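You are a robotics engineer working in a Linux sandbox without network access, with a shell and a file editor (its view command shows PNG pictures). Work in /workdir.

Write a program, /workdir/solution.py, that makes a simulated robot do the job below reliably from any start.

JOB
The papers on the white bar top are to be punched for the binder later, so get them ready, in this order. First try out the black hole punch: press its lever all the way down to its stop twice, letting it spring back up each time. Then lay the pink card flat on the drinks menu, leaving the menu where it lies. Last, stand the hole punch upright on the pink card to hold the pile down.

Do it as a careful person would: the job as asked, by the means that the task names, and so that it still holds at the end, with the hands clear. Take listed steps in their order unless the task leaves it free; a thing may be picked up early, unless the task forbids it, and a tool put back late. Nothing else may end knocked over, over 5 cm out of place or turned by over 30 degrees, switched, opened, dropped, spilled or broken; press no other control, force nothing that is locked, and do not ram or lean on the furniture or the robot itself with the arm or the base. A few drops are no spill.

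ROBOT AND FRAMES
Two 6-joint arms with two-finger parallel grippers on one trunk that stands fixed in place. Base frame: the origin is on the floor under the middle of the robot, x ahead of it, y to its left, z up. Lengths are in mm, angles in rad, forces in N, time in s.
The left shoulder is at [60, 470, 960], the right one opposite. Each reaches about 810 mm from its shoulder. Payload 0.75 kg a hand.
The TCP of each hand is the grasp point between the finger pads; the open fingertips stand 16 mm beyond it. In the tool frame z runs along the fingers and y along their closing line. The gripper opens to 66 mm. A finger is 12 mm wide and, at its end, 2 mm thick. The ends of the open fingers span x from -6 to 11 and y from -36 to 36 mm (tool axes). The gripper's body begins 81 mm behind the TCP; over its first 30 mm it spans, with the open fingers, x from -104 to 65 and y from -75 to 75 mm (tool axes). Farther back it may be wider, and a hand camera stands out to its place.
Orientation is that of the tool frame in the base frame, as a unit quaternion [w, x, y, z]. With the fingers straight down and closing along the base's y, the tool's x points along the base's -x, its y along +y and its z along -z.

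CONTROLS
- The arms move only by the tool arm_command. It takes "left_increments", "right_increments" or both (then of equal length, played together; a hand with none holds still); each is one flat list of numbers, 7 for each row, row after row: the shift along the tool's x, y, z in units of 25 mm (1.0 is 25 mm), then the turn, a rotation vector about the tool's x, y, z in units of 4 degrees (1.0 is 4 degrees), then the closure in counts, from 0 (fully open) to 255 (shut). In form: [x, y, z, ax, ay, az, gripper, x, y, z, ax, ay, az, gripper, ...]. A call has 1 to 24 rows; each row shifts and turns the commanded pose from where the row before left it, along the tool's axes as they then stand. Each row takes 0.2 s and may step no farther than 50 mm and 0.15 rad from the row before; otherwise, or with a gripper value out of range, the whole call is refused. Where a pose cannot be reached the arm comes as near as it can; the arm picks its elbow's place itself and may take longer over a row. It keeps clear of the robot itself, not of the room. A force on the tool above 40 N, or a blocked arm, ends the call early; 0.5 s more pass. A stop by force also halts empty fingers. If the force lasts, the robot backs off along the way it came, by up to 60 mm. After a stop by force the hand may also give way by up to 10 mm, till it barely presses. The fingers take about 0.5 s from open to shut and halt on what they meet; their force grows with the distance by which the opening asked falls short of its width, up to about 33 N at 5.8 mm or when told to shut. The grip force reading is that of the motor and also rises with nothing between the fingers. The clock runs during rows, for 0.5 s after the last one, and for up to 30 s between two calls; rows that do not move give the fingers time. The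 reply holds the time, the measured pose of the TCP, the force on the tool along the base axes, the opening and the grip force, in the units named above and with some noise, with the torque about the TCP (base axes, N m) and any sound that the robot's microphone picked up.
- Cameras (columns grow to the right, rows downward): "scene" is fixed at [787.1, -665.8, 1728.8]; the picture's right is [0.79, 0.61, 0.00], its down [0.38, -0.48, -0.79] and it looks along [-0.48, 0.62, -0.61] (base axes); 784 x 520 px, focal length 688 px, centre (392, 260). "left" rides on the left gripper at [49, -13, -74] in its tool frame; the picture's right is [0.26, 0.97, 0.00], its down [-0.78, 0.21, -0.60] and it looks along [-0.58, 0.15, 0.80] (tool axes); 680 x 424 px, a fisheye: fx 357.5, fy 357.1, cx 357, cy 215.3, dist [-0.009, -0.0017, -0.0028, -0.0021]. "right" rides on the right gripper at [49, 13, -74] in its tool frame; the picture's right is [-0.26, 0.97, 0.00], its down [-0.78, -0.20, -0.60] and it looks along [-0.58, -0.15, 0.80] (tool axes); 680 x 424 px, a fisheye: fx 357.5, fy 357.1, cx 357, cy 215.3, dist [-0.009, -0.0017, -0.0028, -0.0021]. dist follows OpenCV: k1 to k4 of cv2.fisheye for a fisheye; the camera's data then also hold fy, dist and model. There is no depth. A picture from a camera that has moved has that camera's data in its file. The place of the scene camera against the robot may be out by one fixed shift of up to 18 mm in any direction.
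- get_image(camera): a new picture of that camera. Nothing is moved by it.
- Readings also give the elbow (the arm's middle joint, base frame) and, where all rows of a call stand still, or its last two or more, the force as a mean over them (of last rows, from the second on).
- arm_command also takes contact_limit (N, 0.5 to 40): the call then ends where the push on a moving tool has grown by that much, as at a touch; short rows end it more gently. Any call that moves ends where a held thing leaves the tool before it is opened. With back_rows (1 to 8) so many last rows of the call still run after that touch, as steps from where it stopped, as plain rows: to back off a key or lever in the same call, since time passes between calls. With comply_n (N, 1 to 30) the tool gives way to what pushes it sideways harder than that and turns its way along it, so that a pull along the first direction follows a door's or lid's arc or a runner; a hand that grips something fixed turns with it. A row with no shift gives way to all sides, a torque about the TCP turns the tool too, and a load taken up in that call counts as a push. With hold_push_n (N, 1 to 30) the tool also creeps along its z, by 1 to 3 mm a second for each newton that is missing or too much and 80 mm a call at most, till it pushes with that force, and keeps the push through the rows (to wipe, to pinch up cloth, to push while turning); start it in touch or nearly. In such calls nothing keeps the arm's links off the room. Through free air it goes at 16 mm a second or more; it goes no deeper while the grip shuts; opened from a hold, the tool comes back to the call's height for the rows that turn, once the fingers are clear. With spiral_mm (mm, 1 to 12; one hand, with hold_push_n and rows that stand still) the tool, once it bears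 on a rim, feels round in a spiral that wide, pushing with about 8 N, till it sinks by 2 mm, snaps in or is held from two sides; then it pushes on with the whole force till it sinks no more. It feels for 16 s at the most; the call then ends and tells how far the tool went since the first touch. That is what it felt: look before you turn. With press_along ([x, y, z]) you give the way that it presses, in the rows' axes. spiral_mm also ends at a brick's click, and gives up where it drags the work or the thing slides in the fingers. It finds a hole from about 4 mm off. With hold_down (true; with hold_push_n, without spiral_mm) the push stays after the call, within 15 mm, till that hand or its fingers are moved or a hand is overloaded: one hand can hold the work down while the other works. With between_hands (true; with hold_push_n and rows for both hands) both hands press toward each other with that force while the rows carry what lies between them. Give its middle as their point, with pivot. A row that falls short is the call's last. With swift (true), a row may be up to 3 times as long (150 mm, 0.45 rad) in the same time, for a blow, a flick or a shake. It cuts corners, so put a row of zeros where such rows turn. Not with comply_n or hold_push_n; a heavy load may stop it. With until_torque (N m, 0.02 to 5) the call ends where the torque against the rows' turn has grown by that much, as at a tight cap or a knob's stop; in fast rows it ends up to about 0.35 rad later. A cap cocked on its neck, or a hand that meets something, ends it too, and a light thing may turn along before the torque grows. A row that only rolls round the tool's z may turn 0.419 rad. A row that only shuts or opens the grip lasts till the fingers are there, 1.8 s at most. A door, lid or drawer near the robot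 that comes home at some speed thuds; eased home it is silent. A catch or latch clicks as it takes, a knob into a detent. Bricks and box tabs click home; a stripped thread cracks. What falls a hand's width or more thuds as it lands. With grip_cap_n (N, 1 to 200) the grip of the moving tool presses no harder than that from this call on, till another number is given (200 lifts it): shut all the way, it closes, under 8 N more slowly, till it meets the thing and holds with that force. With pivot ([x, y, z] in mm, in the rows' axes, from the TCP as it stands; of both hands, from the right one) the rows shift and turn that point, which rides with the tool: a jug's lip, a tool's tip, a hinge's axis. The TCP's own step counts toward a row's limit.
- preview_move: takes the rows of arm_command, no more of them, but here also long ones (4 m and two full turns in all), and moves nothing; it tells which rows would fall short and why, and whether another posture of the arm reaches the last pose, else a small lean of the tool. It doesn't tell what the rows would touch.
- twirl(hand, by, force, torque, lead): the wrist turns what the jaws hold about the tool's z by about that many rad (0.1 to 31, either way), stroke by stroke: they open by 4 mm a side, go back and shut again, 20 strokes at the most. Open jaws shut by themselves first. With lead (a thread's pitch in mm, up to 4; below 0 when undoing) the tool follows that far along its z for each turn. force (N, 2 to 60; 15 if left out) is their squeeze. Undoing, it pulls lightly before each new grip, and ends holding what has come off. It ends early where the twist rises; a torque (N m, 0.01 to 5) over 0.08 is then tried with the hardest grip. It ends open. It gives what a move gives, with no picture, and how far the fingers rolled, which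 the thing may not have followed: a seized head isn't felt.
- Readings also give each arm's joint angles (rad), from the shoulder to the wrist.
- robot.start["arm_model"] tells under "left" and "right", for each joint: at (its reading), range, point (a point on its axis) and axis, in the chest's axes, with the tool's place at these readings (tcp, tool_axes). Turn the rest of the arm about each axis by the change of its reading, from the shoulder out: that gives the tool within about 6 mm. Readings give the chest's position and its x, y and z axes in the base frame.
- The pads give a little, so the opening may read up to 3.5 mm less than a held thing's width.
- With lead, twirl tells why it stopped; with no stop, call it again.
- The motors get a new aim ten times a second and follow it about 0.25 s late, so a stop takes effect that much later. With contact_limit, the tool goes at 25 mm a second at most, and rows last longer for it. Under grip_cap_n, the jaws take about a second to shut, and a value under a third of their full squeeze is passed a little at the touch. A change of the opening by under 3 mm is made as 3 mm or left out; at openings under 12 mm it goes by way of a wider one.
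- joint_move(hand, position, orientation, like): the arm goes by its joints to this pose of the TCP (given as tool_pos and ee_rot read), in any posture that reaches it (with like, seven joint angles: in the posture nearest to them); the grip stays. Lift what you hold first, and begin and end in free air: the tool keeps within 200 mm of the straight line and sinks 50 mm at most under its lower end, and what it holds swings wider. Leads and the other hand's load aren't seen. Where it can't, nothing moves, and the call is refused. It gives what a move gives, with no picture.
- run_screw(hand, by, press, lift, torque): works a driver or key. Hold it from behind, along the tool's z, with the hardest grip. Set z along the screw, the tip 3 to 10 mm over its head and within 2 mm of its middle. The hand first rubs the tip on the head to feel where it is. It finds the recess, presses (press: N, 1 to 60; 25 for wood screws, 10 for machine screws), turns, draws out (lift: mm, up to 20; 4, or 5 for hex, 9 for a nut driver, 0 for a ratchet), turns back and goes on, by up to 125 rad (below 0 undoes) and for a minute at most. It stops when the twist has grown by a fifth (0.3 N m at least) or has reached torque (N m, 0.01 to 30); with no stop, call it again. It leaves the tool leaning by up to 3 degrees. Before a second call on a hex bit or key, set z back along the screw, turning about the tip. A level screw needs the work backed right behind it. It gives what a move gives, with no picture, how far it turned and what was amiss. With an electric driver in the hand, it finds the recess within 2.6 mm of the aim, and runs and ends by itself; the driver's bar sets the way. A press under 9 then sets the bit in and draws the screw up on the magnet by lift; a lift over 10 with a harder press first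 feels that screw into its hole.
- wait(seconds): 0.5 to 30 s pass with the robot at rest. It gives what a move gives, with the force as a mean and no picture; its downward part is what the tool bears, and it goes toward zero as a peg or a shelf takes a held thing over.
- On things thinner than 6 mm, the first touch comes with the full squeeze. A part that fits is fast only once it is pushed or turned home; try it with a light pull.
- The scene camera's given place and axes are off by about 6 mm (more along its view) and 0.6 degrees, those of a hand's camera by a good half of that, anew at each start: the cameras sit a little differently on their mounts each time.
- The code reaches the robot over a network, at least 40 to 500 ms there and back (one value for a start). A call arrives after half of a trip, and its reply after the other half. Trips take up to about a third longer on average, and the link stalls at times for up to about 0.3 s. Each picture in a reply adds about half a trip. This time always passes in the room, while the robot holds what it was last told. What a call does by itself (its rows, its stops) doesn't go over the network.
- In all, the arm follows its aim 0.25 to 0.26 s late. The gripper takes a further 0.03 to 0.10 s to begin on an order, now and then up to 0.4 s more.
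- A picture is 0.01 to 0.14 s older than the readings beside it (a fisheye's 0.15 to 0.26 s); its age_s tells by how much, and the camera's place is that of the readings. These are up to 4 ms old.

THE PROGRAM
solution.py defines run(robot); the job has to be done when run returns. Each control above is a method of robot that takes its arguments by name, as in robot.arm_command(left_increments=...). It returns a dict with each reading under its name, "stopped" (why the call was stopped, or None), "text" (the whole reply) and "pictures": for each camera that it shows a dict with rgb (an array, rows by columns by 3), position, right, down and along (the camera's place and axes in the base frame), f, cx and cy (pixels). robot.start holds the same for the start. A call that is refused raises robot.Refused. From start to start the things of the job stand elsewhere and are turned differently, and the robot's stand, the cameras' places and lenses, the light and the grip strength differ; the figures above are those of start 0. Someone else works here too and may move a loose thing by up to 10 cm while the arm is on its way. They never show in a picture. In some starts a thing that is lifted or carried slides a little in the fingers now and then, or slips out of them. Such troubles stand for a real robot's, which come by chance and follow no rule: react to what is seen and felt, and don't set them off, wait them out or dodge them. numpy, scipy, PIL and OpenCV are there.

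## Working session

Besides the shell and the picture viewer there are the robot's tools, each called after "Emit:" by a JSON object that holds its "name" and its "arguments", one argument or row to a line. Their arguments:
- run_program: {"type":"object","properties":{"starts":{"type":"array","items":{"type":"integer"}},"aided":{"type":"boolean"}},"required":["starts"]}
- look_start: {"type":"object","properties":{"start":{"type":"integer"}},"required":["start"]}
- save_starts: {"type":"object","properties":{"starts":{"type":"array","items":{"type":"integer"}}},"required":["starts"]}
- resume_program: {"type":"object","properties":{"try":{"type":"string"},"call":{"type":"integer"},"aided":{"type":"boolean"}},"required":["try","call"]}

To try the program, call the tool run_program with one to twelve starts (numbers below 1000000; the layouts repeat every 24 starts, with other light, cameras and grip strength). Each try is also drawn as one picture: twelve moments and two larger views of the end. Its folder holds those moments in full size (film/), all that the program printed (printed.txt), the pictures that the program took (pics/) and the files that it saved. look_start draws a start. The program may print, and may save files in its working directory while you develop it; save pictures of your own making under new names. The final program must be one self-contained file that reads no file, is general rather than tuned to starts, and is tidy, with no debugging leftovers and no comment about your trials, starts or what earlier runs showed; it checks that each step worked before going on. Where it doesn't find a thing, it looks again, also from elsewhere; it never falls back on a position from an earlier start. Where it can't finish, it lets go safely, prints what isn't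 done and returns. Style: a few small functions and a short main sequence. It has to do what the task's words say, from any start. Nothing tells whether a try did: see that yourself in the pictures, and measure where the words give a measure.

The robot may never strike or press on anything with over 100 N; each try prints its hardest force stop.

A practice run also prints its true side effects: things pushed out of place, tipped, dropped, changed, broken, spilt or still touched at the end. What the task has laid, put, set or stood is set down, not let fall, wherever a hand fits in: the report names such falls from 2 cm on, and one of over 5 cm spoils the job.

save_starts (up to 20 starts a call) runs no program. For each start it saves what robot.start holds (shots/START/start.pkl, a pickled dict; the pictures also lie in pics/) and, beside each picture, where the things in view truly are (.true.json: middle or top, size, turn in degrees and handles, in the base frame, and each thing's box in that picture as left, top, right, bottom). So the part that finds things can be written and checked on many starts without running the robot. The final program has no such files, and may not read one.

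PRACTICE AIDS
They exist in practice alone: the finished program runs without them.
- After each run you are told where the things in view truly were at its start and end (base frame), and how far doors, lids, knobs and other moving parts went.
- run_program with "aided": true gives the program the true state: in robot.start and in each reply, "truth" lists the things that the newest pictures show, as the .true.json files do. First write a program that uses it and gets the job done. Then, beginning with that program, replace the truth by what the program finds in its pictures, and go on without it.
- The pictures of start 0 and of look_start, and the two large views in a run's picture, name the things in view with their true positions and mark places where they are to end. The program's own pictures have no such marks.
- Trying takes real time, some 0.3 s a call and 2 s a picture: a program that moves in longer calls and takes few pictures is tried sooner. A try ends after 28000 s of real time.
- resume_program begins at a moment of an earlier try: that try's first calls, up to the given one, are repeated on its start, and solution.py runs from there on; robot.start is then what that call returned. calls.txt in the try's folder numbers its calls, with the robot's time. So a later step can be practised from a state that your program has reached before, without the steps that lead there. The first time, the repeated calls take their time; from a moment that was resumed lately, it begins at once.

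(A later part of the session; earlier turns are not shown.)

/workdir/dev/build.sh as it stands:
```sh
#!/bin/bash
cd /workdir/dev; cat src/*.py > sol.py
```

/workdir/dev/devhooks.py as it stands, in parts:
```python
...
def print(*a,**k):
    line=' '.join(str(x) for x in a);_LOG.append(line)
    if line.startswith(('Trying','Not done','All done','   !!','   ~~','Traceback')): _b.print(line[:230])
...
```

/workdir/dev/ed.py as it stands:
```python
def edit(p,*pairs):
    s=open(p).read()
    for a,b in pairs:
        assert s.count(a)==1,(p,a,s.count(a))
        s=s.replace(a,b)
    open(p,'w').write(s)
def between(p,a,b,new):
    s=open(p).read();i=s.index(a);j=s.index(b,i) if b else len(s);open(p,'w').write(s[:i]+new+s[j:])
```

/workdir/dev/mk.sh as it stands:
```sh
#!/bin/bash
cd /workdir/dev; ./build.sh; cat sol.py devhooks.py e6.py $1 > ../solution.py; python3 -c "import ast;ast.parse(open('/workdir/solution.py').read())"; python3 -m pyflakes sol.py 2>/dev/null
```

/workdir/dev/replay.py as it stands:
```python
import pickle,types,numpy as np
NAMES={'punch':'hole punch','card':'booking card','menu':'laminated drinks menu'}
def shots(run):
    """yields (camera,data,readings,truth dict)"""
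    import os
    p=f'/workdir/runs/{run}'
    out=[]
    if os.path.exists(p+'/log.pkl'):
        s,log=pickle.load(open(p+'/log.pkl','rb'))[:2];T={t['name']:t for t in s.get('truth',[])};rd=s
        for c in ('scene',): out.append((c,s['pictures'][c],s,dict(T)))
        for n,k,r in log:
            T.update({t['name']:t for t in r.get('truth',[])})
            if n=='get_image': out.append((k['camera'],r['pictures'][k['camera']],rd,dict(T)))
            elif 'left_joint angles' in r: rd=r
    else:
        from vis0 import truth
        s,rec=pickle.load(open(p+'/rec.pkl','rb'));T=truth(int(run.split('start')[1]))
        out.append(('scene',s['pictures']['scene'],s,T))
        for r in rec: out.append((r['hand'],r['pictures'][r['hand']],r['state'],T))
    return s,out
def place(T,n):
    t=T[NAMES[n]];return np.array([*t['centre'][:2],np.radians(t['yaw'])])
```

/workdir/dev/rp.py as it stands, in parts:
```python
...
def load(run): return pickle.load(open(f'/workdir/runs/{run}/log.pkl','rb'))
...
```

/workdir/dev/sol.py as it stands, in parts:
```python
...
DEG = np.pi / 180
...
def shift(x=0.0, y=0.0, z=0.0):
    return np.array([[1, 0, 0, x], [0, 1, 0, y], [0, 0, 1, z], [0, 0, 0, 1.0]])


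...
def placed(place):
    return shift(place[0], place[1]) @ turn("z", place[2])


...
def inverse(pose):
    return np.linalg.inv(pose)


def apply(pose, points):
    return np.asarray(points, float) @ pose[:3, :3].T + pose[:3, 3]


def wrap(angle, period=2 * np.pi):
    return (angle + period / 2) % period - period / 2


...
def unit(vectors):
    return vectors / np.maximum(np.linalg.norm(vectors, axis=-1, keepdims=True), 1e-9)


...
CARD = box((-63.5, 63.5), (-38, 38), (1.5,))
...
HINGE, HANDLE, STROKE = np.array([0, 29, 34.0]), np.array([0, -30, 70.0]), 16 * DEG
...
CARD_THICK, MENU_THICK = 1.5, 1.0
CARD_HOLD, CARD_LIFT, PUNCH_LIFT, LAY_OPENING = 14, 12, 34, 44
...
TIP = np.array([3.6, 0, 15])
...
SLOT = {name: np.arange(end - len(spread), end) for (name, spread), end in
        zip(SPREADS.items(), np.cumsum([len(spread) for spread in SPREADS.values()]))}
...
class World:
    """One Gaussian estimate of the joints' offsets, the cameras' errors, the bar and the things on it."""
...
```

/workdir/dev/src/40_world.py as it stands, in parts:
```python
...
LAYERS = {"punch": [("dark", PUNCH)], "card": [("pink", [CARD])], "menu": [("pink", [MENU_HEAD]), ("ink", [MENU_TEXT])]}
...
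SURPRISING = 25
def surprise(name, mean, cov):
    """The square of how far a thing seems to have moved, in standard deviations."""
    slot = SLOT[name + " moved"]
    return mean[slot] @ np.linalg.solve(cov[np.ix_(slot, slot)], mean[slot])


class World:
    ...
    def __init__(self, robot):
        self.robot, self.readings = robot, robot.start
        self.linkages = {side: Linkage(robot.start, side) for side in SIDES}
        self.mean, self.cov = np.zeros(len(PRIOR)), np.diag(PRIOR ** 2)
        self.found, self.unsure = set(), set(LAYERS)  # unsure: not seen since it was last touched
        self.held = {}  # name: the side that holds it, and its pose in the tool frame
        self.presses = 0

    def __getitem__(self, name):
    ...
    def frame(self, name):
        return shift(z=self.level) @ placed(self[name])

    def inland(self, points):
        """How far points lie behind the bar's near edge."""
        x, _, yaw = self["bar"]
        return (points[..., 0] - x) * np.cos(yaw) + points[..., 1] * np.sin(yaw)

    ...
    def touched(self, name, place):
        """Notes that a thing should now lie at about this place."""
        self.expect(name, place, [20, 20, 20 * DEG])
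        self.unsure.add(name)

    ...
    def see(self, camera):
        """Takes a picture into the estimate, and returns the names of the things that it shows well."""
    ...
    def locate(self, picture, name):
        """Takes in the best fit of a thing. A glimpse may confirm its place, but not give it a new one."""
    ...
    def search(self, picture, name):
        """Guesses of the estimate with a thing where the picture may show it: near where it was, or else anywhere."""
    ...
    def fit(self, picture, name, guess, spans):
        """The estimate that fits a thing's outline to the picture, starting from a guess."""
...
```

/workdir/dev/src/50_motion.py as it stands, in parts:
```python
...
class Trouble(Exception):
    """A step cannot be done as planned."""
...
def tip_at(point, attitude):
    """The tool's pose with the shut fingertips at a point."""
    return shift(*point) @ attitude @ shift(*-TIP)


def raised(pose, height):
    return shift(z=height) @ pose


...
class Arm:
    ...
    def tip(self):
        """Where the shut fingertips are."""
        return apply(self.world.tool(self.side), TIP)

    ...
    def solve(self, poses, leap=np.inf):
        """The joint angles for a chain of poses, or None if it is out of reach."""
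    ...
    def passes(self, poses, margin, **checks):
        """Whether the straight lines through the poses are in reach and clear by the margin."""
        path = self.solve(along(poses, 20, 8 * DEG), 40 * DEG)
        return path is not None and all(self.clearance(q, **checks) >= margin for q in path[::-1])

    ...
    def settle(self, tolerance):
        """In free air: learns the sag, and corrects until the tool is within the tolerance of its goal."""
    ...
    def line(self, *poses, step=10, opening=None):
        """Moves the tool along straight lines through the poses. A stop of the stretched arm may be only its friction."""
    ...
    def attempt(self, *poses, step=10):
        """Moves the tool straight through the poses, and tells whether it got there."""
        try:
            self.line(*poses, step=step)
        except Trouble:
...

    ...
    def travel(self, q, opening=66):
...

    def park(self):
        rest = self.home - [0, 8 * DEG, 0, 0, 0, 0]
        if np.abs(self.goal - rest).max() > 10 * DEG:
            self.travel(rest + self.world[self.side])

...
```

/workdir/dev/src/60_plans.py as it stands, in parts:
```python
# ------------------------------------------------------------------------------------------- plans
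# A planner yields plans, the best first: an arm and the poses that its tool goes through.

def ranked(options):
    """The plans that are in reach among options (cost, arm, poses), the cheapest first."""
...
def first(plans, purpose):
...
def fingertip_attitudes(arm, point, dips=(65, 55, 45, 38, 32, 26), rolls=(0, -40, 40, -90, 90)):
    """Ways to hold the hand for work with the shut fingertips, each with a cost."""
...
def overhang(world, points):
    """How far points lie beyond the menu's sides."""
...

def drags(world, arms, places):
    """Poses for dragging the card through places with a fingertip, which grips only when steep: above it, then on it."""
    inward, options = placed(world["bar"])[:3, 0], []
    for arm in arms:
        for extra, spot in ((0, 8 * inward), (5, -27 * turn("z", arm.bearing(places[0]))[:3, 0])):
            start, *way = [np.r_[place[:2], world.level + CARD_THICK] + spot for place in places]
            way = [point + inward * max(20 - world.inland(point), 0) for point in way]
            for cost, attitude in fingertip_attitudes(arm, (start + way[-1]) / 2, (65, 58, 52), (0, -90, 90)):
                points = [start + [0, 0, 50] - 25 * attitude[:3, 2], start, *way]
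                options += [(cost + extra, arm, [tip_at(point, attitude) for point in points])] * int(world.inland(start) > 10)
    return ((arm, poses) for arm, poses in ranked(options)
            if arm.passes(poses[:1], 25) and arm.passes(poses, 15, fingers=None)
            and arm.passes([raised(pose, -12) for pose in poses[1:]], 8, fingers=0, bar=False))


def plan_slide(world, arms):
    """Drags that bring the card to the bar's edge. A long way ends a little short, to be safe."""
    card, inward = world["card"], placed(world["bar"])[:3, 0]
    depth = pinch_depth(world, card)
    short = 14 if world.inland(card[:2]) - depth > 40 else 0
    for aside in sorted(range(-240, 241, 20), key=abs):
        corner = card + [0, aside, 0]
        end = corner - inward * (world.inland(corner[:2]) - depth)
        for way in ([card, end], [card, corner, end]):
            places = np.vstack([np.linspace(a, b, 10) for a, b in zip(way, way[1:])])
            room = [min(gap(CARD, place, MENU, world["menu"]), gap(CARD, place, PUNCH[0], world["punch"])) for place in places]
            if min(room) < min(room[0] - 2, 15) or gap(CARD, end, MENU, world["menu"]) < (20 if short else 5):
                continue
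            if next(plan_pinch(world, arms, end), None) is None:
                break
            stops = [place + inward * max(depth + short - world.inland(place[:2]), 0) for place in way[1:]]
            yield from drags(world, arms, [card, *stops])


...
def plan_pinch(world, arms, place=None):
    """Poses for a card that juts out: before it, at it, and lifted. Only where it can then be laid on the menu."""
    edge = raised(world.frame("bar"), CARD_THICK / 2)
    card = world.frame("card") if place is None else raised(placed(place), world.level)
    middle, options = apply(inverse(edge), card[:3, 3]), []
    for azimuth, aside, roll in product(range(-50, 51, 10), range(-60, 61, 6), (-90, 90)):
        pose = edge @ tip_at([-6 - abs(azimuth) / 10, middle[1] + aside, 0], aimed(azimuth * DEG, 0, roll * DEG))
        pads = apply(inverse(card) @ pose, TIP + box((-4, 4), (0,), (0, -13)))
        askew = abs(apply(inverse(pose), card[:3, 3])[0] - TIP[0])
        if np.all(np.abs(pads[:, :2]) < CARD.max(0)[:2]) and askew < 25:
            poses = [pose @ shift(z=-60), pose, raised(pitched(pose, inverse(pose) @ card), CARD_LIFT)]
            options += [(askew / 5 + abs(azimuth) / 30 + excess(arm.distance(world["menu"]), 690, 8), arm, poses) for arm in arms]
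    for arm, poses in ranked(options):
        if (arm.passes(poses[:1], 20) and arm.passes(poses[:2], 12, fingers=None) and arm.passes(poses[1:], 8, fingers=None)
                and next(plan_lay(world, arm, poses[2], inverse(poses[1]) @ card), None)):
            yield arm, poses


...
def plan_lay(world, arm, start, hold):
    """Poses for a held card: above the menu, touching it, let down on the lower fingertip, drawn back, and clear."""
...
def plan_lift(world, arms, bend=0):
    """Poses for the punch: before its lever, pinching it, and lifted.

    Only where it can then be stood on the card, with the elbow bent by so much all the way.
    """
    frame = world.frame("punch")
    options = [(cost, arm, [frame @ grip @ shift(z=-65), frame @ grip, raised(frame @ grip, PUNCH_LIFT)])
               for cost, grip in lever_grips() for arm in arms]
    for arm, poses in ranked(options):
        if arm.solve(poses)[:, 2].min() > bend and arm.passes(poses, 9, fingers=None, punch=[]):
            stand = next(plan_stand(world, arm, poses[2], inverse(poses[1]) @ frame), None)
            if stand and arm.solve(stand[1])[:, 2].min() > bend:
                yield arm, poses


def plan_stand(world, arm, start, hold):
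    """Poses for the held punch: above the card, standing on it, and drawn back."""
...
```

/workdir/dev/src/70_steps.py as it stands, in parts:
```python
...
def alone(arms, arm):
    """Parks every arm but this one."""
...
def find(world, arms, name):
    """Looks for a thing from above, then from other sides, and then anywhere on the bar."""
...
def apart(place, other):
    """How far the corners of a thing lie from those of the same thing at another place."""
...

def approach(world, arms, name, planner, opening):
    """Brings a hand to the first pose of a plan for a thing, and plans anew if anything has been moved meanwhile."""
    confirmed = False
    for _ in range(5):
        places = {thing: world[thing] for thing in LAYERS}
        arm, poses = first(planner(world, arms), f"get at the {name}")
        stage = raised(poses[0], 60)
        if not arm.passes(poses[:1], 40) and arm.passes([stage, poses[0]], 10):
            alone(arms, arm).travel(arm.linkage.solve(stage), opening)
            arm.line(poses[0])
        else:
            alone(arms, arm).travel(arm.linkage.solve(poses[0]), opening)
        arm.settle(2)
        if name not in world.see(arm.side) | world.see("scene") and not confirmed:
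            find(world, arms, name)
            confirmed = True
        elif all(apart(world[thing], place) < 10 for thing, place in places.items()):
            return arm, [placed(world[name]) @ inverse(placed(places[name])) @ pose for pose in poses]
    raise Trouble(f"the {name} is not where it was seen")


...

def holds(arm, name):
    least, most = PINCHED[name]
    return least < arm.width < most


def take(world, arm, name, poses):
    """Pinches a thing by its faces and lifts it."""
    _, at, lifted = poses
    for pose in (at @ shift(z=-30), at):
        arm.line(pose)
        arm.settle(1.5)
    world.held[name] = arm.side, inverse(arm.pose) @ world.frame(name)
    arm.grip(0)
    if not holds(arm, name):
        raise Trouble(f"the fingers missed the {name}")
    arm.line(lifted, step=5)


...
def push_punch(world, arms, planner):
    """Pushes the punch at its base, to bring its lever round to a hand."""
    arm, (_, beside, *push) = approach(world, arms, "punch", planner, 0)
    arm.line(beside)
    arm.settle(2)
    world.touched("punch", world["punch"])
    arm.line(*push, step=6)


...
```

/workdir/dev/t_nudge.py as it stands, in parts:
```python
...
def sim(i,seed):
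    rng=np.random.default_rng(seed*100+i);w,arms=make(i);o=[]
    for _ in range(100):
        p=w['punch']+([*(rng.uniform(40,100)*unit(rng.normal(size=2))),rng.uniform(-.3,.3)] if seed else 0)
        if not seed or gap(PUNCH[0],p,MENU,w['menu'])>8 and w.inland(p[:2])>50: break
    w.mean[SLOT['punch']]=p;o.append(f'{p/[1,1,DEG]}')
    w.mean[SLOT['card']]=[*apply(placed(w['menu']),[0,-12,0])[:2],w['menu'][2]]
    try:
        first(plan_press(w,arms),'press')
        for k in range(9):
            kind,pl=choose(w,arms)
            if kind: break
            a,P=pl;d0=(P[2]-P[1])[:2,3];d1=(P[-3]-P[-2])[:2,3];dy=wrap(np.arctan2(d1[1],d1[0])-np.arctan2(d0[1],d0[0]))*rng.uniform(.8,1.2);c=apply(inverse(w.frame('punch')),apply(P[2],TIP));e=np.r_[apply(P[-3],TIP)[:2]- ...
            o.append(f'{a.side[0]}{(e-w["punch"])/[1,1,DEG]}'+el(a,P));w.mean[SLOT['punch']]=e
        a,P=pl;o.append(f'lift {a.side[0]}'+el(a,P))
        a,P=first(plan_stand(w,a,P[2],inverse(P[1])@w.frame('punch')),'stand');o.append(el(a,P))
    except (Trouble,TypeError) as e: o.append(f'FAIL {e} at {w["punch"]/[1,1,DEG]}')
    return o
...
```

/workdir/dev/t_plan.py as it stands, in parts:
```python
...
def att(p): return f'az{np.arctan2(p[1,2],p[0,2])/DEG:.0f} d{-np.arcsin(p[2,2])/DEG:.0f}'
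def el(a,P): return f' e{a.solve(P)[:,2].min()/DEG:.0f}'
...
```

```bash
cd /workdir/dev; cp -r src src_v015; python3 - <<'EOF'
from ed import *
P='src/60_plans.py';S='src/70_steps.py'
between(P,'def drags(world','def plan_slide','''def strokes(world, arms, ways, dips):
    """Poses for the shut fingertips on one of some ways (cost, points) over the bar: above it, just over it, and along it."""
    options = []
    for arm, (extra, way) in product(arms, ways):
        for cost, attitude in fingertip_attitudes(arm, (way[0] + way[-1]) / 2, dips, (0, -90, 90)):
            points = [way[0] + [0, 0, 50] - 25 * attitude[:3, 2], way[0] + [0, 0, 8], *way]
            options.append((cost + extra, arm, [tip_at(point, attitude) for point in points]))
    return ((arm, poses) for arm, poses in ranked(options)
            if world.inland(apply(poses[2], TIP)) > 10 and arm.passes(poses[:1], 25) and arm.passes(poses, 15, fingers=None)
            and arm.passes([raised(pose, -12) for pose in poses[2:]], 8, fingers=0, bar=False))


def drags(world, arms, places):
    """Strokes that drag the card through places by its face. The fingertips grip it only when they are steep."""
    inward, ways = placed(world["bar"])[:3, 0], []
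    for cost, spot in ((0, 8), (5, -27)):
        start, *rest = [np.r_[place[:2], world.level + CARD_THICK] + spot * inward for place in places]
        ways.append((cost, [start, *(point + inward * max(20 - world.inland(point), 0) for point in rest)]))
    return strokes(world, arms, ways, (65, 58, 52))


def sweeps(world, arms, places):
    """Strokes that push the card by its rear edge towards the next place; only a short way, as it turns aside."""
    card, way = raised(placed(places[0]), world.level), places[1] - places[0]
    backward = -unit(way) @ card[:3, :3]
    axis = np.argmax(np.abs(backward))
    through = backward * CARD.max(0)[axis] / max(abs(backward[axis]), 0.7)
    rear = apply(card, np.where(np.arange(3) == axis, through, np.clip(through, -22, 22)))
    points = [rear + unit(way) * length for length in (-14, min(np.linalg.norm(way), 70) - 3)]
    return strokes(world, arms, [(0, points)] * int(overhang(world, np.linspace(*points, 9)).min() > 8), (65, 55, 45, 38))


''')
edit(P,('''    """Drags that bring the card to the bar's edge.''','''    """Strokes that bring the card to the bar's edge.'''),
('''            yield from drags(world, arms, [card, *stops])
''','''            for method in (sweeps, drags) if world.slippery else (drags, sweeps):
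                yield from method(world, arms, [card, *stops])
'''),
('''    """Poses for a card that juts out: before it, at it, and lifted.''','''    """Poses for a card that juts out: before it, near it, at it, and lifted.'''),
('''poses = [pose @ shift(z=-60), pose, raised(pitched''','''poses = [pose @ shift(z=-60), pose @ shift(z=-30), pose, raised(pitched'''),
('''arm.passes(poses[:2], 12, fingers=None) and arm.passes(poses[1:], 8, fingers=None)
                and next(plan_lay(world, arm, poses[2], inverse(poses[1]) @ card), None)):''','''arm.passes(poses[:3], 12, fingers=None) and arm.passes(poses[2:], 8, fingers=None)
                and next(plan_lay(world, arm, poses[3], inverse(poses[2]) @ card), None)):'''),
('''"""Poses for the punch: before its lever, pinching it, and lifted.''','''"""Poses for the punch: before its lever, near it, pinching it, and lifted.'''),
('''[frame @ grip @ shift(z=-65), frame @ grip, raised(frame @ grip, PUNCH_LIFT)])''','''[*(frame @ grip @ shift(z=z) for z in (-65, -30, 0)), raised(frame @ grip, PUNCH_LIFT)])'''),
('''plan_stand(world, arm, poses[2], inverse(poses[1]) @ frame)''','''plan_stand(world, arm, poses[3], inverse(poses[2]) @ frame)'''),
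('''# A planner yields plans, the best first: an arm and the poses that its tool goes through.''','''# A planner yields plans, the best first: an arm and the poses that its tool goes through.
# In plans for an empty hand the first two poses touch nothing.'''))
edit('src/40_world.py',('''        self.presses = 0
''','''        self.presses, self.slippery = 0, False
'''))
between(S,'def approach(','def holds(','''def glance(world, arm):
    """The things that the scene camera and the hand's camera show from where the arm is."""
    return world.see(arm.side) | world.see("scene")


def approach(world, arms, name, planner, opening):
    """Takes a hand through the first two poses of a plan for a thing, and returns the arm and the plan's poses.

    It looks at each of the two, and plans anew if anything has been moved meanwhile.
    """
    def unmoved():
        return all(apart(world[thing], place) < 10 for thing, place in places.items())

    def updated():
        return [placed(world[name]) @ inverse(placed(places[name])) @ pose for pose in poses]

    confirmed = False
    for _ in range(5):
        places = {thing: world[thing] for thing in LAYERS}
        arm, poses = first(planner(world, arms), f"get at the {name}")
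        alone(arms, arm).arrive(poses[0], opening)
        if name not in glance(world, arm) and not confirmed:
            find(world, arms, name)
            confirmed = True
        elif unmoved():
            arm.line(updated()[1])
            arm.settle(2)
            glance(world, arm)
            if unmoved():
                return arm, updated()
            arm.line(poses[0])
    raise Trouble(f"the {name} is not where it was seen")


def press_to_stop(world, arm, pose):
    """Presses down to a pose and beyond it. Tells whether the force rose while the fingertips stayed at its height."""
    arm.line(pose)
    heights = [np.inf] * 2
    for depth in range(4, 81, 4):
        heights.append(arm.tip[2] - apply(pose, TIP)[2])
        push, near = world.readings[arm.side + "_ft_force"][2], abs(heights[-1]) <= 9
        if push > 30 or push > 26 and heights[-3] - heights[-1] < 1.5 or heights[-1] < -12:
            return near
        if not arm.attempt(raised(pose, -depth)):
            return near and push > 20
    return False


def press_lever(world, arms):
    """Presses the lever to its stop with the shut fingertips, and lets it spring back."""
    arm, (above, over, down, _) = approach(world, arms, "punch", plan_press, 0)
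    world.touched("punch", world["punch"])
    at_stop = press_to_stop(world, arm, down)
    arm.line(over, above)
    if "punch" not in glance(world, arm):  # its outline fits only with the lever up
        find(world, arms, "punch")
    leverage = HINGE[1] - apply(inverse(world.frame("punch")) @ down, TIP)[1]
    if not at_stop or leverage < 38:
        raise Trouble("the lever was not felt at its stop")
    world.presses += 1


def slide_card(world, arms, planner):
    """Slides the card over the bar with the fingertips. If it does not follow, the other method is tried next."""
    arm, (_, _, *way) = approach(world, arms, "card", planner, 0)
    before, stroke = world["card"], (way[-1] - way[0])[:2, 3]
    world.touched("card", before + [*stroke, 0])
    for depth in (10, 15, 20):
        arm.line(raised(way[0], -depth))
        if arm.tip[2] > apply(arm.pose, TIP)[2] + 6:
            break
    arm.line(*[raised(pose, -depth) for pose in way[1:]], raised(way[-1], 40), step=8)
    find(world, arms, "card")
    if np.linalg.norm((world["card"] - before)[:2]) < 0.35 * np.linalg.norm(stroke):
        world.slippery = not world.slippery


''')
edit(S,('''    _, at, lifted = poses
    for pose in (at @ shift(z=-30), at):
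        arm.line(pose)
        arm.settle(1.5)
''','''    *_, at, lifted = poses
    arm.line(at)
    arm.settle(1.5)
'''),
('''    arm, (_, beside, *push) = approach(world, arms, "punch", planner, 0)
    arm.line(beside)
    arm.settle(2)
''','''    arm, (_, _, *push) = approach(world, arms, "punch", planner, 0)
'''))
edit('src/50_motion.py',('''    def park(self):''','''    def arrive(self, pose, opening):
        """Travels to a pose, the last bit straight from above where it is near something."""
        stage = raised(pose, 60)
        if not self.passes([pose], 40) and self.passes([stage, pose], 10):
            self.travel(self.linkage.solve(stage), opening)
            self.line(pose)
        else:
            self.travel(self.linkage.solve(pose), opening)
        self.settle(2)

    def park(self):'''))
EOF
cat /tmp/f1.log /tmp/f2.log; cat t_plan.py | head -50
```

```text
import sys,time
from sol import *
from replay import *
from vis0 import start,truth
np.set_printoptions(suppress=True,linewidth=200,precision=0)
def make(i,rng=None):
    s=start(i);T=truth(i);w=World(types.SimpleNamespace(start=s,joint_move=lambda **k: s,Refused=KeyError))
    for n in NAMES: w.mean[SLOT[n]]=place(T,n);w.found.add(n)
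    w.mean[SLOT['bar']]=[380 if i%24 in (18,21) else 331,0,0]
    return w,[Arm(w,h) for h in SIDES]
def att(p): return f'az{np.arctan2(p[1,2],p[0,2])/DEG:.0f} d{-np.arcsin(p[2,2])/DEG:.0f}'
def el(a,P): return f' e{a.solve(P)[:,2].min()/DEG:.0f}'
def choose(w,arms):
    for kind,p in ((1,partial(plan_lift,bend=45*DEG)),(0,partial(plan_nudge,least=.3)),(1,plan_lift),(0,plan_nudge)):
        pl=next(p(w,arms),None)
        if pl: return kind,pl
    raise Trouble('no way')
def simulate(w,arms):
    o=[]
    try:
        a,P=first(plan_press(w,arms),'press');o.append(f'press {a.side[0]} {att(P[1])}'+el(a,P))
        for k in range(4):
            c=w['card']
            if w.inland(c[:2])<=pinch_depth(w,c)+6 and next(plan_pinch(w,arms),None): break
            a,P=first(plan_slide(w,arms),'slide');d=(P[-1]-P[1])[:2,3];w.mean[SLOT['card'][:2]]+=d
            if k==0: o.append(f'slide {a.side[0]} {att(P[1])}'+el(a,P))
        a,P=first(plan_pinch(w,arms),'pinch');hold=inverse(P[1])@w.frame('card')
        a,P=first(plan_lay(w,a,P[2],hold),'lay');o.append(f'lay {a.side[0]} {att(P[2])}'+el(a,P))
        C=P[1]@hold
        w.mean[SLOT['card']]=[C[0,3],C[1,3],np.arctan2(C[1,0],C[0,0])]
        for k in range(7):
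            kind,pl=choose(w,arms)
            if kind: break
            a,P=pl;d0=(P[2]-P[1])[:2,3];d1=(P[-3]-P[-2])[:2,3];dy=wrap(np.arctan2(d1[1],d1[0])-np.arctan2(d0[1],d0[0]));c=apply(inverse(w.frame('punch')),apply(P[2],TIP));e=np.r_[apply(P[-3],TIP)[:2]-apply(turn('z',w['punch'][2]+dy),c)[:2],w['punch'][2]+dy]
            o.append(f'nudge {a.side[0]} {(e-w["punch"])/[1,1,DEG]}');w.mean[SLOT['punch']]=e
        a,P=pl;o.append(f'lift {a.side[0]} {att(P[1])} sw{wrap(np.arctan2(P[1][1,2],P[1][0,2])-w["punch"][2]-np.pi/2)/DEG:.0f}'+el(a,P))
        a,P=first(plan_stand(w,a,P[2],inverse(P[1])@w.frame('punch')),'stand');o.append(f'stand {att(P[1])}'+el(a,P))
    except (Trouble,TypeError) as e: o.append('FAIL '+str(e))
    return o
if __name__=='__main__':
    for i in (map(int,sys.argv[1:]) if sys.argv[1:] else range(24)):
        t=time.time();print(i,' | '.join(simulate(*make(i))),round(time.time()-t,1),flush=True)
```

```bash
cd /workdir/dev; export OMP_NUM_THREADS=1; python3 - <<'EOF'
from ed import *
edit('src/60_plans.py',('''        for way in ([card, end], [card, corner, end]):''','''        for way in [[card, end], [card, corner, end]][:2 if aside else 1]:'''))
edit('src/70_steps.py',('leverage < 38','leverage < 42'))
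edit('t_plan.py',("for k in range(4):","for k in range(9):"),("d=(P[-1]-P[1])[:2,3];w.mean[SLOT['card'][:2]]+=d\n            if k==0: o.append(f'slide {a.side[0]} {att(P[1])}'+el(a,P))","d=(P[-1]-P[2])[:2,3];sw=abs(apply(P[2],TIP)[2]-w.level)<.5;w.mean[SLOT['card'][:2]]+=d-11*unit(d)*sw\n            o.append(f'{\"sweep\" if sw else \"drag\"} {a.side[0]} {att(P[1])} {d}'+el(a,P))"),
("hold=inverse(P[1])@w.frame('card')\n        a,P=first(plan_lay(w,a,P[2],hold)","hold=inverse(P[2])@w.frame('card')\n        a,P=first(plan_lay(w,a,P[3],hold)"),
("plan_stand(w,a,P[2],inverse(P[1])@w.frame('punch'))","plan_stand(w,a,P[3],inverse(P[2])@w.frame('punch'))"),
("    return w,[Arm","    w.slippery=bool(os.environ.get('SLIP'))\n    return w,[Arm"),("import sys,time","import sys,time,os"))
EOF
sleep 400; ls -la /tmp/f1.pkl /tmp/f2.pkl; cat /tmp/f1.log /tmp/f2.log
```

```text
-rw-r--r-- 1 agent agent 366657 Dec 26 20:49 /tmp/f1.pkl
-rw-r--r-- 1 agent agent 367507 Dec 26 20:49 /tmp/f2.pkl
```

```bash
cd /workdir/dev; export OMP_NUM_THREADS=1; ./build.sh; (SLIP=1 python3 t_plan.py > /tmp/p1.txt 2>&1 &); cat > an19.py <<'EOF'
import pickle,numpy as np,collections
from sol import wrap,DEG
np.set_printoptions(suppress=True,linewidth=200,precision=1)
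rec=pickle.load(open('/tmp/f1.pkl','rb'))+pickle.load(open('/tmp/f2.pkl','rb'))
def old(fits):
    def m(f):
        _,share,cover,sur,mv,pl,found,uns=f;same=found and sur<25;gl=same and not uns
        return (share>(.65 if same else .7) and cover>(.25 if gl else .45))*(share+.2*cover+.1*same)
    b=max(fits,key=m);return b if m(b) else None
def new(fits,c1=.45,s0=.65,s1=.7):
    def same(f): return f[6] and f[3]<25 and abs(f[4][2])<45*DEG
    b=max(fits,key=lambda f:f[1]+.2*f[2]+.1*same(f))
    return b if b[1]>(s0 if same(b) else s1) and b[2]>(.25 if same(b) and not b[7] else c1) else None
for nm,rule in (('old',old),('new',new),('new.4',lambda f:new(f,.4)),('new.35',lambda f:new(f,.35,.65,.75))):
    n=collections.Counter();bad=[]
    for run,c,cam,cur,T,seen in rec:
        for name in T:
            fits=[f for f in cur if f[0]==name]
            if not fits: continue
            b=rule(fits);n[name,cam=='scene',b is not None]+=1
            if b is not None:
                e=b[5]-T[name];e[2]=wrap(e[2],np.pi if name=='card' else 2*np.pi)/DEG
                if abs(e[2])>8 or np.hypot(*e[:2])>20 and c>25: bad.append((run,c,cam,name,e,round(b[1],2),round(b[2],2),round(b[3])))
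    print(nm,sorted(n.items()));[print('   ',*x) for x in bad]
# best wrong fits
W=[]
for run,c,cam,cur,T,seen in rec:
    for f in cur:
        if f[0] not in T: continue
        e=f[5]-T[f[0]];e[2]=wrap(e[2],np.pi if f[0]=='card' else 2*np.pi)/DEG
        if abs(e[2])>12 or np.hypot(*e[:2])>25: W.append((round(f[1],2),round(f[2],2),run,c,cam,f[0],e,round(f[3])))
for x in sorted(W,key=lambda x:-x[0])[:25]: print(*x)
EOF
python3 an19.py
```

```text
old [(('card', False, False), 9), (('card', False, True), 285), (('card', True, False), 36), (('card', True, True), 275), (('menu', False, False), 14), (('menu', False, True), 323), (('menu', True, False), 1), (('menu', True, True), 348), (('punch', False, False), 73), (('punch', False, True), 182), (('punch', True, False), 12), (('punch', True, True), 336)]
    012_start33 61 left punch [  70.3  -10.7 -177.8] 0.76 0.59 97
    012_start35 41 scene punch [ 17.8  -7.7 -76.2] 0.68 0.5 17
    012_start35 60 scene punch [ 16.7  -8.8 -76.2] 0.67 0.5 17
    012_start40 3 scene punch [-29.2  10.1  90.2] 0.86 0.56 53
    015_start35 7 left punch [  5.4  -6.1 108.7] 0.73 0.52 2305
    015_start35 9 left punch [  4.4  -6.4 107.9] 0.66 0.55 0
    015_start35 53 scene punch [-5.1 -6.8 90.3] 0.68 0.47 24
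    015_start35 56 scene punch [ 5.5 -8.9 89.6] 0.73 0.31 10
new [(('card', False, False), 9), (('card', False, True), 285), (('card', True, False), 36), (('card', True, True), 275), (('menu', False, False), 14), (('menu', False, True), 323), (('menu', True, False), 1), (('menu', True, True), 348), (('punch', False, False), 74), (('punch', False, True), 181), (('punch', True, False), 15), (('punch', True, True), 333)]
    012_start40 3 scene punch [-29.2  10.1  90.2] 0.86 0.56 53
    015_start35 7 left punch [  5.4  -6.1 108.7] 0.73 0.52 2305
    015_start35 9 left punch [  4.4  -6.4 107.9] 0.66 0.55 0
    015_start35 56 scene punch [ 5.5 -8.9 89.6] 0.73 0.31 10
new.4 [(('card', False, False), 9), (('card', False, True), 285), (('card', True, False), 36), (('card', True, True), 275), (('menu', False, False), 14), (('menu', False, True), 323), (('menu', True, False), 1), (('menu', True, True), 348), (('punch', False, False), 66), (('punch', False, True), 189), (('punch', True, False), 12), (('punch', True, True), 336)]
    012_start40 3 scene punch [-29.2  10.1  90.2] 0.86 0.56 53
    015_start35 7 left punch [  5.4  -6.1 108.7] 0.73 0.52 2305
    015_start35 9 left punch [  4.4  -6.4 107.9] 0.66 0.55 0
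    015_start35 56 scene punch [ 5.5 -8.9 89.6] 0.73 0.31 10
new.35 [(('card', False, False), 9), (('card', False, True), 285), (('card', True, False), 36), (('card', True, True), 275), (('menu', False, False), 14), (('menu', False, True), 323), (('menu', True, False), 1), (('menu', True, True), 348), (('punch', False, False), 56), (('punch', False, True), 199), (('punch', True, False), 10), (('punch', True, True), 338)]
    012_start40 3 scene punch [-29.2  10.1  90.2] 0.86 0.56 53
    015_start35 9 left punch [  4.4  -6.4 107.9] 0.66 0.55 0
    015_start35 56 scene punch [ 5.5 -8.9 89.6] 0.73 0.31 10
1.0 1.0 012_start35 3 scene card [ 2.5 39.2  1.4] 28
1.0 1.0 015_start27 3 scene card [-19.3  16.4   1. ] 21
1.0 1.0 015_start35 3 scene card [ 2.5 39.2  1.4] 28
1.0 1.0 015_start44 3 scene card [ 3.3 40.7 -0.3] 29
0.99 2.19 012_start35 3 scene menu [ 4.7 28.7  0.2] 27
0.99 2.19 015_start35 3 scene menu [ 4.7 28.7  0.2] 27
0.97 1.0 012_start38 3 scene punch [ 28.7 -13.1  -0.7] 52
0.96 1.0 015_start44 3 scene punch [ 4.9 25.6 -0.4] 28
0.91 0.42 015_start44 129 scene punch [   9.1   -1.8 -102.7] 58
0.86 0.56 012_start40 3 scene punch [-29.2  10.1  90.2] 53
0.86 0.34 015_start35 78 scene punch [-4.1 -8.4 89.1] 0
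0.83 0.64 012_start40 3 scene punch [-26.   10.  -90.2] 21
0.82 0.36 015_start35 78 scene punch [-3.6 -8.4 89.7] 0
0.81 0.68 012_start40 73 scene punch [ -4.5   0.9 179.8] 27180
0.81 0.68 012_start40 82 scene punch [ -4.3   1.1 179.7] 30076
0.81 0.68 012_start40 94 scene punch [  -4.1    0.2 -180. ] 33815
0.81 0.39 015_start35 78 scene punch [  1.1  -4.6 179.2] 21
0.81 0.66 015_start47 403 scene punch [  -8.8   -1.6 -179.9] 88
0.8 0.68 012_start40 45 scene punch [ -4.3   1.7 179.5] 24964
0.8 0.68 012_start40 59 scene punch [ -4.4   1.5 179.7] 91
0.8 0.68 012_start40 63 scene punch [ -4.3   1.3 179.7] 20394
0.8 0.52 015_start45 120 left punch [  2.6  11.5 -89.4] 46
0.79 0.68 012_start40 42 scene punch [ -4.5   1.8 179.5] 90
0.78 0.59 012_start33 45 left punch [  70.   -12.  -178.4] 13623
0.78 0.26 015_start45 6 left punch [-26.3   2.1 -89.6] 972
```

```bash
cd /workdir/dev; export OMP_NUM_THREADS=1; python3 - <<'EOF'
from ed import *
between('src/40_world.py','    def locate(','    def search(','''    def locate(self, picture, name):
        """Takes in the best fit of a thing. A glimpse may confirm its place; a new place or turn needs more."""
        def turned(fit):
            return name in self.found and abs(fit.mean[SLOT[name + " moved"][2]]) > 45 * DEG

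        def same(fit):
            return name in self.found and not turned(fit) and surprise(name, fit.mean, fit.cov) < SURPRISING

        fits = [self.fit(picture, name, guess, (15, 9)) for guess in self.search(picture, name)]
        best = max(fits, key=lambda fit: fit.share + 0.2 * fit.cover + 0.1 * same(fit), default=None)
        if best is None or best.share < (0.65 if same(best) else 0.78 if turned(best) else 0.7):
            return False
        if best.cover < (0.25 if same(best) and name not in self.unsure else 0.45 if turned(best) else 0.4):
            return False
        self.mean, self.cov = best.mean, best.cov
        return True

''')
EOF
cat >> an19.py <<'EOF'
R=[]
for run,c,cam,cur,T,seen in rec:
    fs=[f for f in cur if f[0]=='punch']
    for f in fs:
        if 'punch' not in T: continue
        e=f[5]-T[f[0]];e[2]=wrap(e[2],2*np.pi)/DEG
        if abs(e[2])<6 and np.hypot(*e[:2])<30 and f[2]>.45: R.append((cam=='scene',f[1]));break
R=np.array(R)
for k in (0,1): print(k,np.percentile(R[R[:,0]==k,1],[2,10,25,50,75]).round(2)*100)
EOF
python3 an19.py | tail -2; sleep 100; cat /tmp/p1.txt | cut -d'|' -f1,2,3,4,5,6,7,8 | sed -E 's/press [^|]*\|//; s/\| lay.*//' 
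```

```text
0 [37. 61. 71. 80. 90.]
1 [82. 85. 91. 95. 98.]
0  sweep r az24 d65 [-81.   0.] e73 | sweep r az28 d65 [-48.   0.] e88 
1  sweep r az33 d65 [-81.   0.] e52 | sweep r az36 d65 [-28.   0.] e72 
2  sweep r az29 d65 [-81.   0.] e64 | sweep r az32 d65 [-49.   0.] e81 
3  sweep r az32 d55 [-81.   0.] e65 | sweep r az35 d65 [-48.   0.] e67 
4  sweep r az36 d65 [-42.   0.] e69 
5  sweep r az27 d65 [-68.   0.] e81 | sweep r az29 d65 [-25.   0.] e92 
6  sweep r az35 d65 [-42.   0.] e64 | sweep r az37 d65 [-25.   0.] e72 
7  sweep r az14 d65 [-81.   0.] e77 | sweep r az16 d65 [-41.   0.] e92 
8  sweep r az34 d65 [-65.   0.] e75 | sweep r az37 d65 [-25.   0.] e86 
9  sweep r az19 d65 [-80.   0.] e73 | sweep r az20 d65 [-25.   0.] e88 
10  sweep r az15 d65 [-81.   0.] e61 | sweep r az18 d65 [-81.   0.] e81 | sweep r az20 d65 [-30.   0.] e95 
11  sweep r az16 d65 [-81.   0.] e70 | sweep r az18 d65 [-36.   0.] e87 
12  sweep r az31 d65 [-43.   0.] e75 
13  sweep r az25 d45 [-81.  -7.] e55 | sweep r az27 d55 [-80. -10.] e61 | sweep r az30 d65 [-81.   0.] e66 | sweep r az33 d65 [-47.   0.] e82 
14  sweep r az17 d55 [-81.   0.] e66 | sweep r az20 d65 [-81.   0.] e70 | sweep r az22 d65 [-29.   0.] e87 
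15  sweep r az28 d55 [-81.   0.] e52 | sweep r az32 d65 [-81.   0.] e56 | sweep r az36 d65 [-58.   0.] e75 | sweep r az38 d65 [-25.   0.] e85 
16  sweep r az25 d65 [-46.   0.] e91 
17  drag r az31 d52 [-247.    0.] e47 | sweep r az35 d65 [-25.   0.] e78 
18  sweep r az37 d45 [-81.   0.] e53 | sweep r az40 d55 [-44.   0.] e56 
19  sweep r az31 d65 [-45.   0.] e78 
20  sweep r az4 d65 [-41.   0.] e87 | sweep r az5 d65 [-25.   0.] e93 
21  sweep r az13 d65 [-81.   0.] e65 | sweep r az15 d65 [-39.   0.] e83 | sweep r az15 d65 [-25.   0.] e89 
22  sweep r az24 d55 [-81.   0.] e67 | sweep r az28 d65 [-81.   0.] e70 | sweep r az31 d65 [-39.   0.] e86 | sweep r az32 d65 [-25.   0.] e91 
23  sweep r az4 d65 [-66.   0.] e84 | sweep r az5 d65 [-25.   0.] e95 
```

```bash
cd /workdir/dev; export OMP_NUM_THREADS=1; python3 - <<'EOF'
from ed import *
edit('src/60_plans.py',('(65, 55, 45, 38))','(65, 55, 45, 38, 32))'))
EOF
./build.sh; SLIP=1 python3 t_plan.py 17 | cut -c1-300; cat > e11.py <<'EOF'
_init=World.__init__
def _init2(w,r): _init(w,r);w.slippery=True
World.__init__=_init2
EOF
./mk.sh e11.py
```

```text
17 press l az-41 d55 e54 | drag r az31 d52 [-247.    0.] e47 | sweep r az35 d65 [-25.   0.] e78 | lay r az18 d55 e51 | nudge l [ 40.  34. -38.] | nudge l [ 53.   2. -38.] | lift l az25 d17 sw-31 e62 | stand az-19 d17 e63 2.7
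```

Emit:
{"name": "run_program", "arguments": {
  "starts": [47,41,37,35,42,26],
  "aided": true
}}

```text
start 47: the program ran to its end; ended at 377 s after 171 calls; force stops 0; side effects: none; picture: runs/017_start47/film.png
truly, at the start (base frame, mm): hole punch lever middle [520.0, 75.0, 1093.0], turned to -0.0 degrees (shut 0.0, open 16.0); booking card middle [427.0, -440.0, 1036.0], turned -175.0 degrees; laminated drinks menu middle [393.0, -152.0, 1036.0], turned 168.0 degrees; hole punch middle [510.0, 74.0, 1054.0], turned 96.0 degrees; tall glass middle [690.0, -520.0, 1110.0], turned 180.0 degrees
truly, at the end (base frame, mm): hole punch lever middle [405.0, -129.0, 1096.0], turned to -0.0 degrees (shut 0.0, open 16.0); booking card middle [401.0, -140.0, 1037.0], turned -131.0 degrees; laminated drinks menu middle [393.0, -152.0, 1035.0], turned 168.0 degrees; hole punch middle [400.0, -138.0, 1057.0], turned 148.0 degrees; tall glass middle [690.0, -520.0, 1110.0], turned 180.0 degrees
truly, parts that move: hole punch lever turns from 0 (shut) to 16 (open) degrees: -0 at the start, -0 to 16 on the way, -0 at the end
All done.

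start 41: the program ran to its end; ended at 363 s after 191 calls; force stops 0; side effects: none; picture: runs/017_start41/film.png
truly, at the start (base frame, mm): hole punch lever middle [462.0, 122.0, 1093.0], turned to -0.0 degrees (shut 0.0, open 16.0); booking card middle [619.0, -206.0, 1036.0], turned -5.0 degrees; laminated drinks menu middle [510.0, -31.0, 1036.0], turned -92.0 degrees; hole punch middle [455.0, 130.0, 1054.0], turned 42.0 degrees; tall glass middle [730.0, -460.0, 1110.0], turned 180.0 degrees
truly, at the end (base frame, mm): hole punch lever middle [488.0, -39.0, 1096.0], turned to -0.0 degrees (shut 0.0, open 16.0); booking card middle [505.0, -35.0, 1037.0], turned 15.0 degrees; laminated drinks menu middle [510.0, -31.0, 1035.0], turned -92.0 degrees; hole punch middle [498.0, -34.0, 1057.0], turned -65.0 degrees
truly, parts that move: hole punch lever turns from 0 (shut) to 16 (open) degrees: -0 at the start, -0 to 16 on the way, -0 at the end
All done.

start 37: the program ran to its end; ended at 287 s after 175 calls; force stops 0; side effects: none; picture: runs/017_start37/film.png
truly, at the start (base frame, mm): hole punch lever middle [427.0, 267.0, 1093.0], turned to -0.0 degrees (shut 0.0, open 16.0); booking card middle [597.0, -218.0, 1036.0], turned -66.0 degrees; laminated drinks menu middle [452.0, -28.0, 1036.0], turned -173.0 degrees; hole punch middle [426.0, 277.0, 1054.0], turned 7.0 degrees; tall glass middle [690.0, -464.0, 1110.0], turned 180.0 degrees
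truly, at the end (base frame, mm): hole punch lever middle [447.0, -25.0, 1096.0], turned to -0.0 degrees (shut 0.0, open 16.0); booking card middle [460.0, -21.0, 1037.0], turned -67.0 degrees; laminated drinks menu middle [452.0, -28.0, 1035.0], turned -173.0 degrees; hole punch middle [456.0, -19.0, 1057.0], turned -57.0 degrees; tall glass middle [690.0, -464.0, 1110.0], turned 180.0 degrees
truly, parts that move: hole punch lever turns from 0 (shut) to 16 (open) degrees: -0 at the start, -0 to 16 on the way, -0 at the end
All done.

start 35: the program ran to its end; ended at 230 s after 129 calls; force stops 0; side effects: none; picture: runs/017_start35/film.png
truly, at the start (base frame, mm): hole punch lever middle [390.0, 207.0, 1093.0], turned to -0.0 degrees (shut 0.0, open 16.0); booking card middle [460.0, -336.0, 1036.0], turned 155.0 degrees; laminated drinks menu middle [499.0, -8.0, 1036.0], turned -87.0 degrees; hole punch middle [389.0, 217.0, 1054.0], turned 6.0 degrees; tall glass middle [690.0, -422.0, 1110.0], turned 180.0 degrees
truly, at the end (base frame, mm): hole punch lever middle [482.0, -17.0, 1096.0], turned to -0.0 degrees (shut 0.0, open 16.0); booking card middle [494.0, -14.0, 1037.0], turned -163.0 degrees; laminated drinks menu middle [499.0, -8.0, 1035.0], turned -87.0 degrees; hole punch middle [492.0, -13.0, 1057.0], turned -65.0 degrees; tall glass middle [690.0, -422.0, 1110.0], turned 180.0 degrees
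truly, parts that move: hole punch lever turns from 0 (shut) to 16 (open) degrees: -0 at the start, -0 to 16 on the way, -0 at the end
All done.

start 42: the program ran to its end; ended at 308 s after 175 calls; force stops 0; side effects: none; picture: runs/017_start42/film.png
truly, at the start (base frame, mm): hole punch lever middle [429.0, 247.0, 1093.0], turned to -0.0 degrees (shut 0.0, open 16.0); booking card middle [516.0, -125.0, 1036.0], turned -140.0 degrees; laminated drinks menu middle [582.0, 83.0, 1036.0], turned -103.0 degrees; hole punch middle [436.0, 255.0, 1054.0], turned -44.0 degrees
truly, at the end (base frame, mm): hole punch lever middle [537.0, 88.0, 1096.0], turned to -0.0 degrees (shut 0.0, open 16.0); booking card middle [545.0, 86.0, 1037.0], turned -103.0 degrees; laminated drinks menu middle [582.0, 83.0, 1035.0], turned -103.0 degrees; hole punch middle [547.0, 90.0, 1057.0], turned -82.0 degrees
truly, parts that move: hole punch lever turns from 0 (shut) to 16 (open) degrees: -0 at the start, -0 to 16 on the way, -0 at the end
All done.

start 26: the program ran to its end; ended at 353 s after 172 calls; force stops 0; side effects: none; picture: runs/017_start26/film.png
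truly, at the start (base frame, mm): hole punch lever middle [523.0, 294.0, 1093.0], turned to -0.0 degrees (shut 0.0, open 16.0); booking card middle [464.0, -237.0, 1036.0], turned 60.0 degrees; laminated drinks menu middle [512.0, 3.0, 1036.0], turned -175.0 degrees; hole punch middle [516.0, 301.0, 1054.0], turned 45.0 degrees; tall glass middle [690.0, -349.0, 1110.0], turned 180.0 degrees
truly, at the end (base frame, mm): hole punch lever middle [509.0, 1.0, 1096.0], turned to -0.0 degrees (shut 0.0, open 16.0); booking card middle [520.0, 8.0, 1037.0], turned 97.0 degrees; laminated drinks menu middle [512.0, 3.0, 1035.0], turned -175.0 degrees; hole punch middle [519.0, 4.0, 1057.0], turned -74.0 degrees
truly, parts that move: hole punch lever turns from 0 (shut) to 16 (open) degrees: -0 at the start, -0 to 16 on the way, -0 at the end
All done.
```

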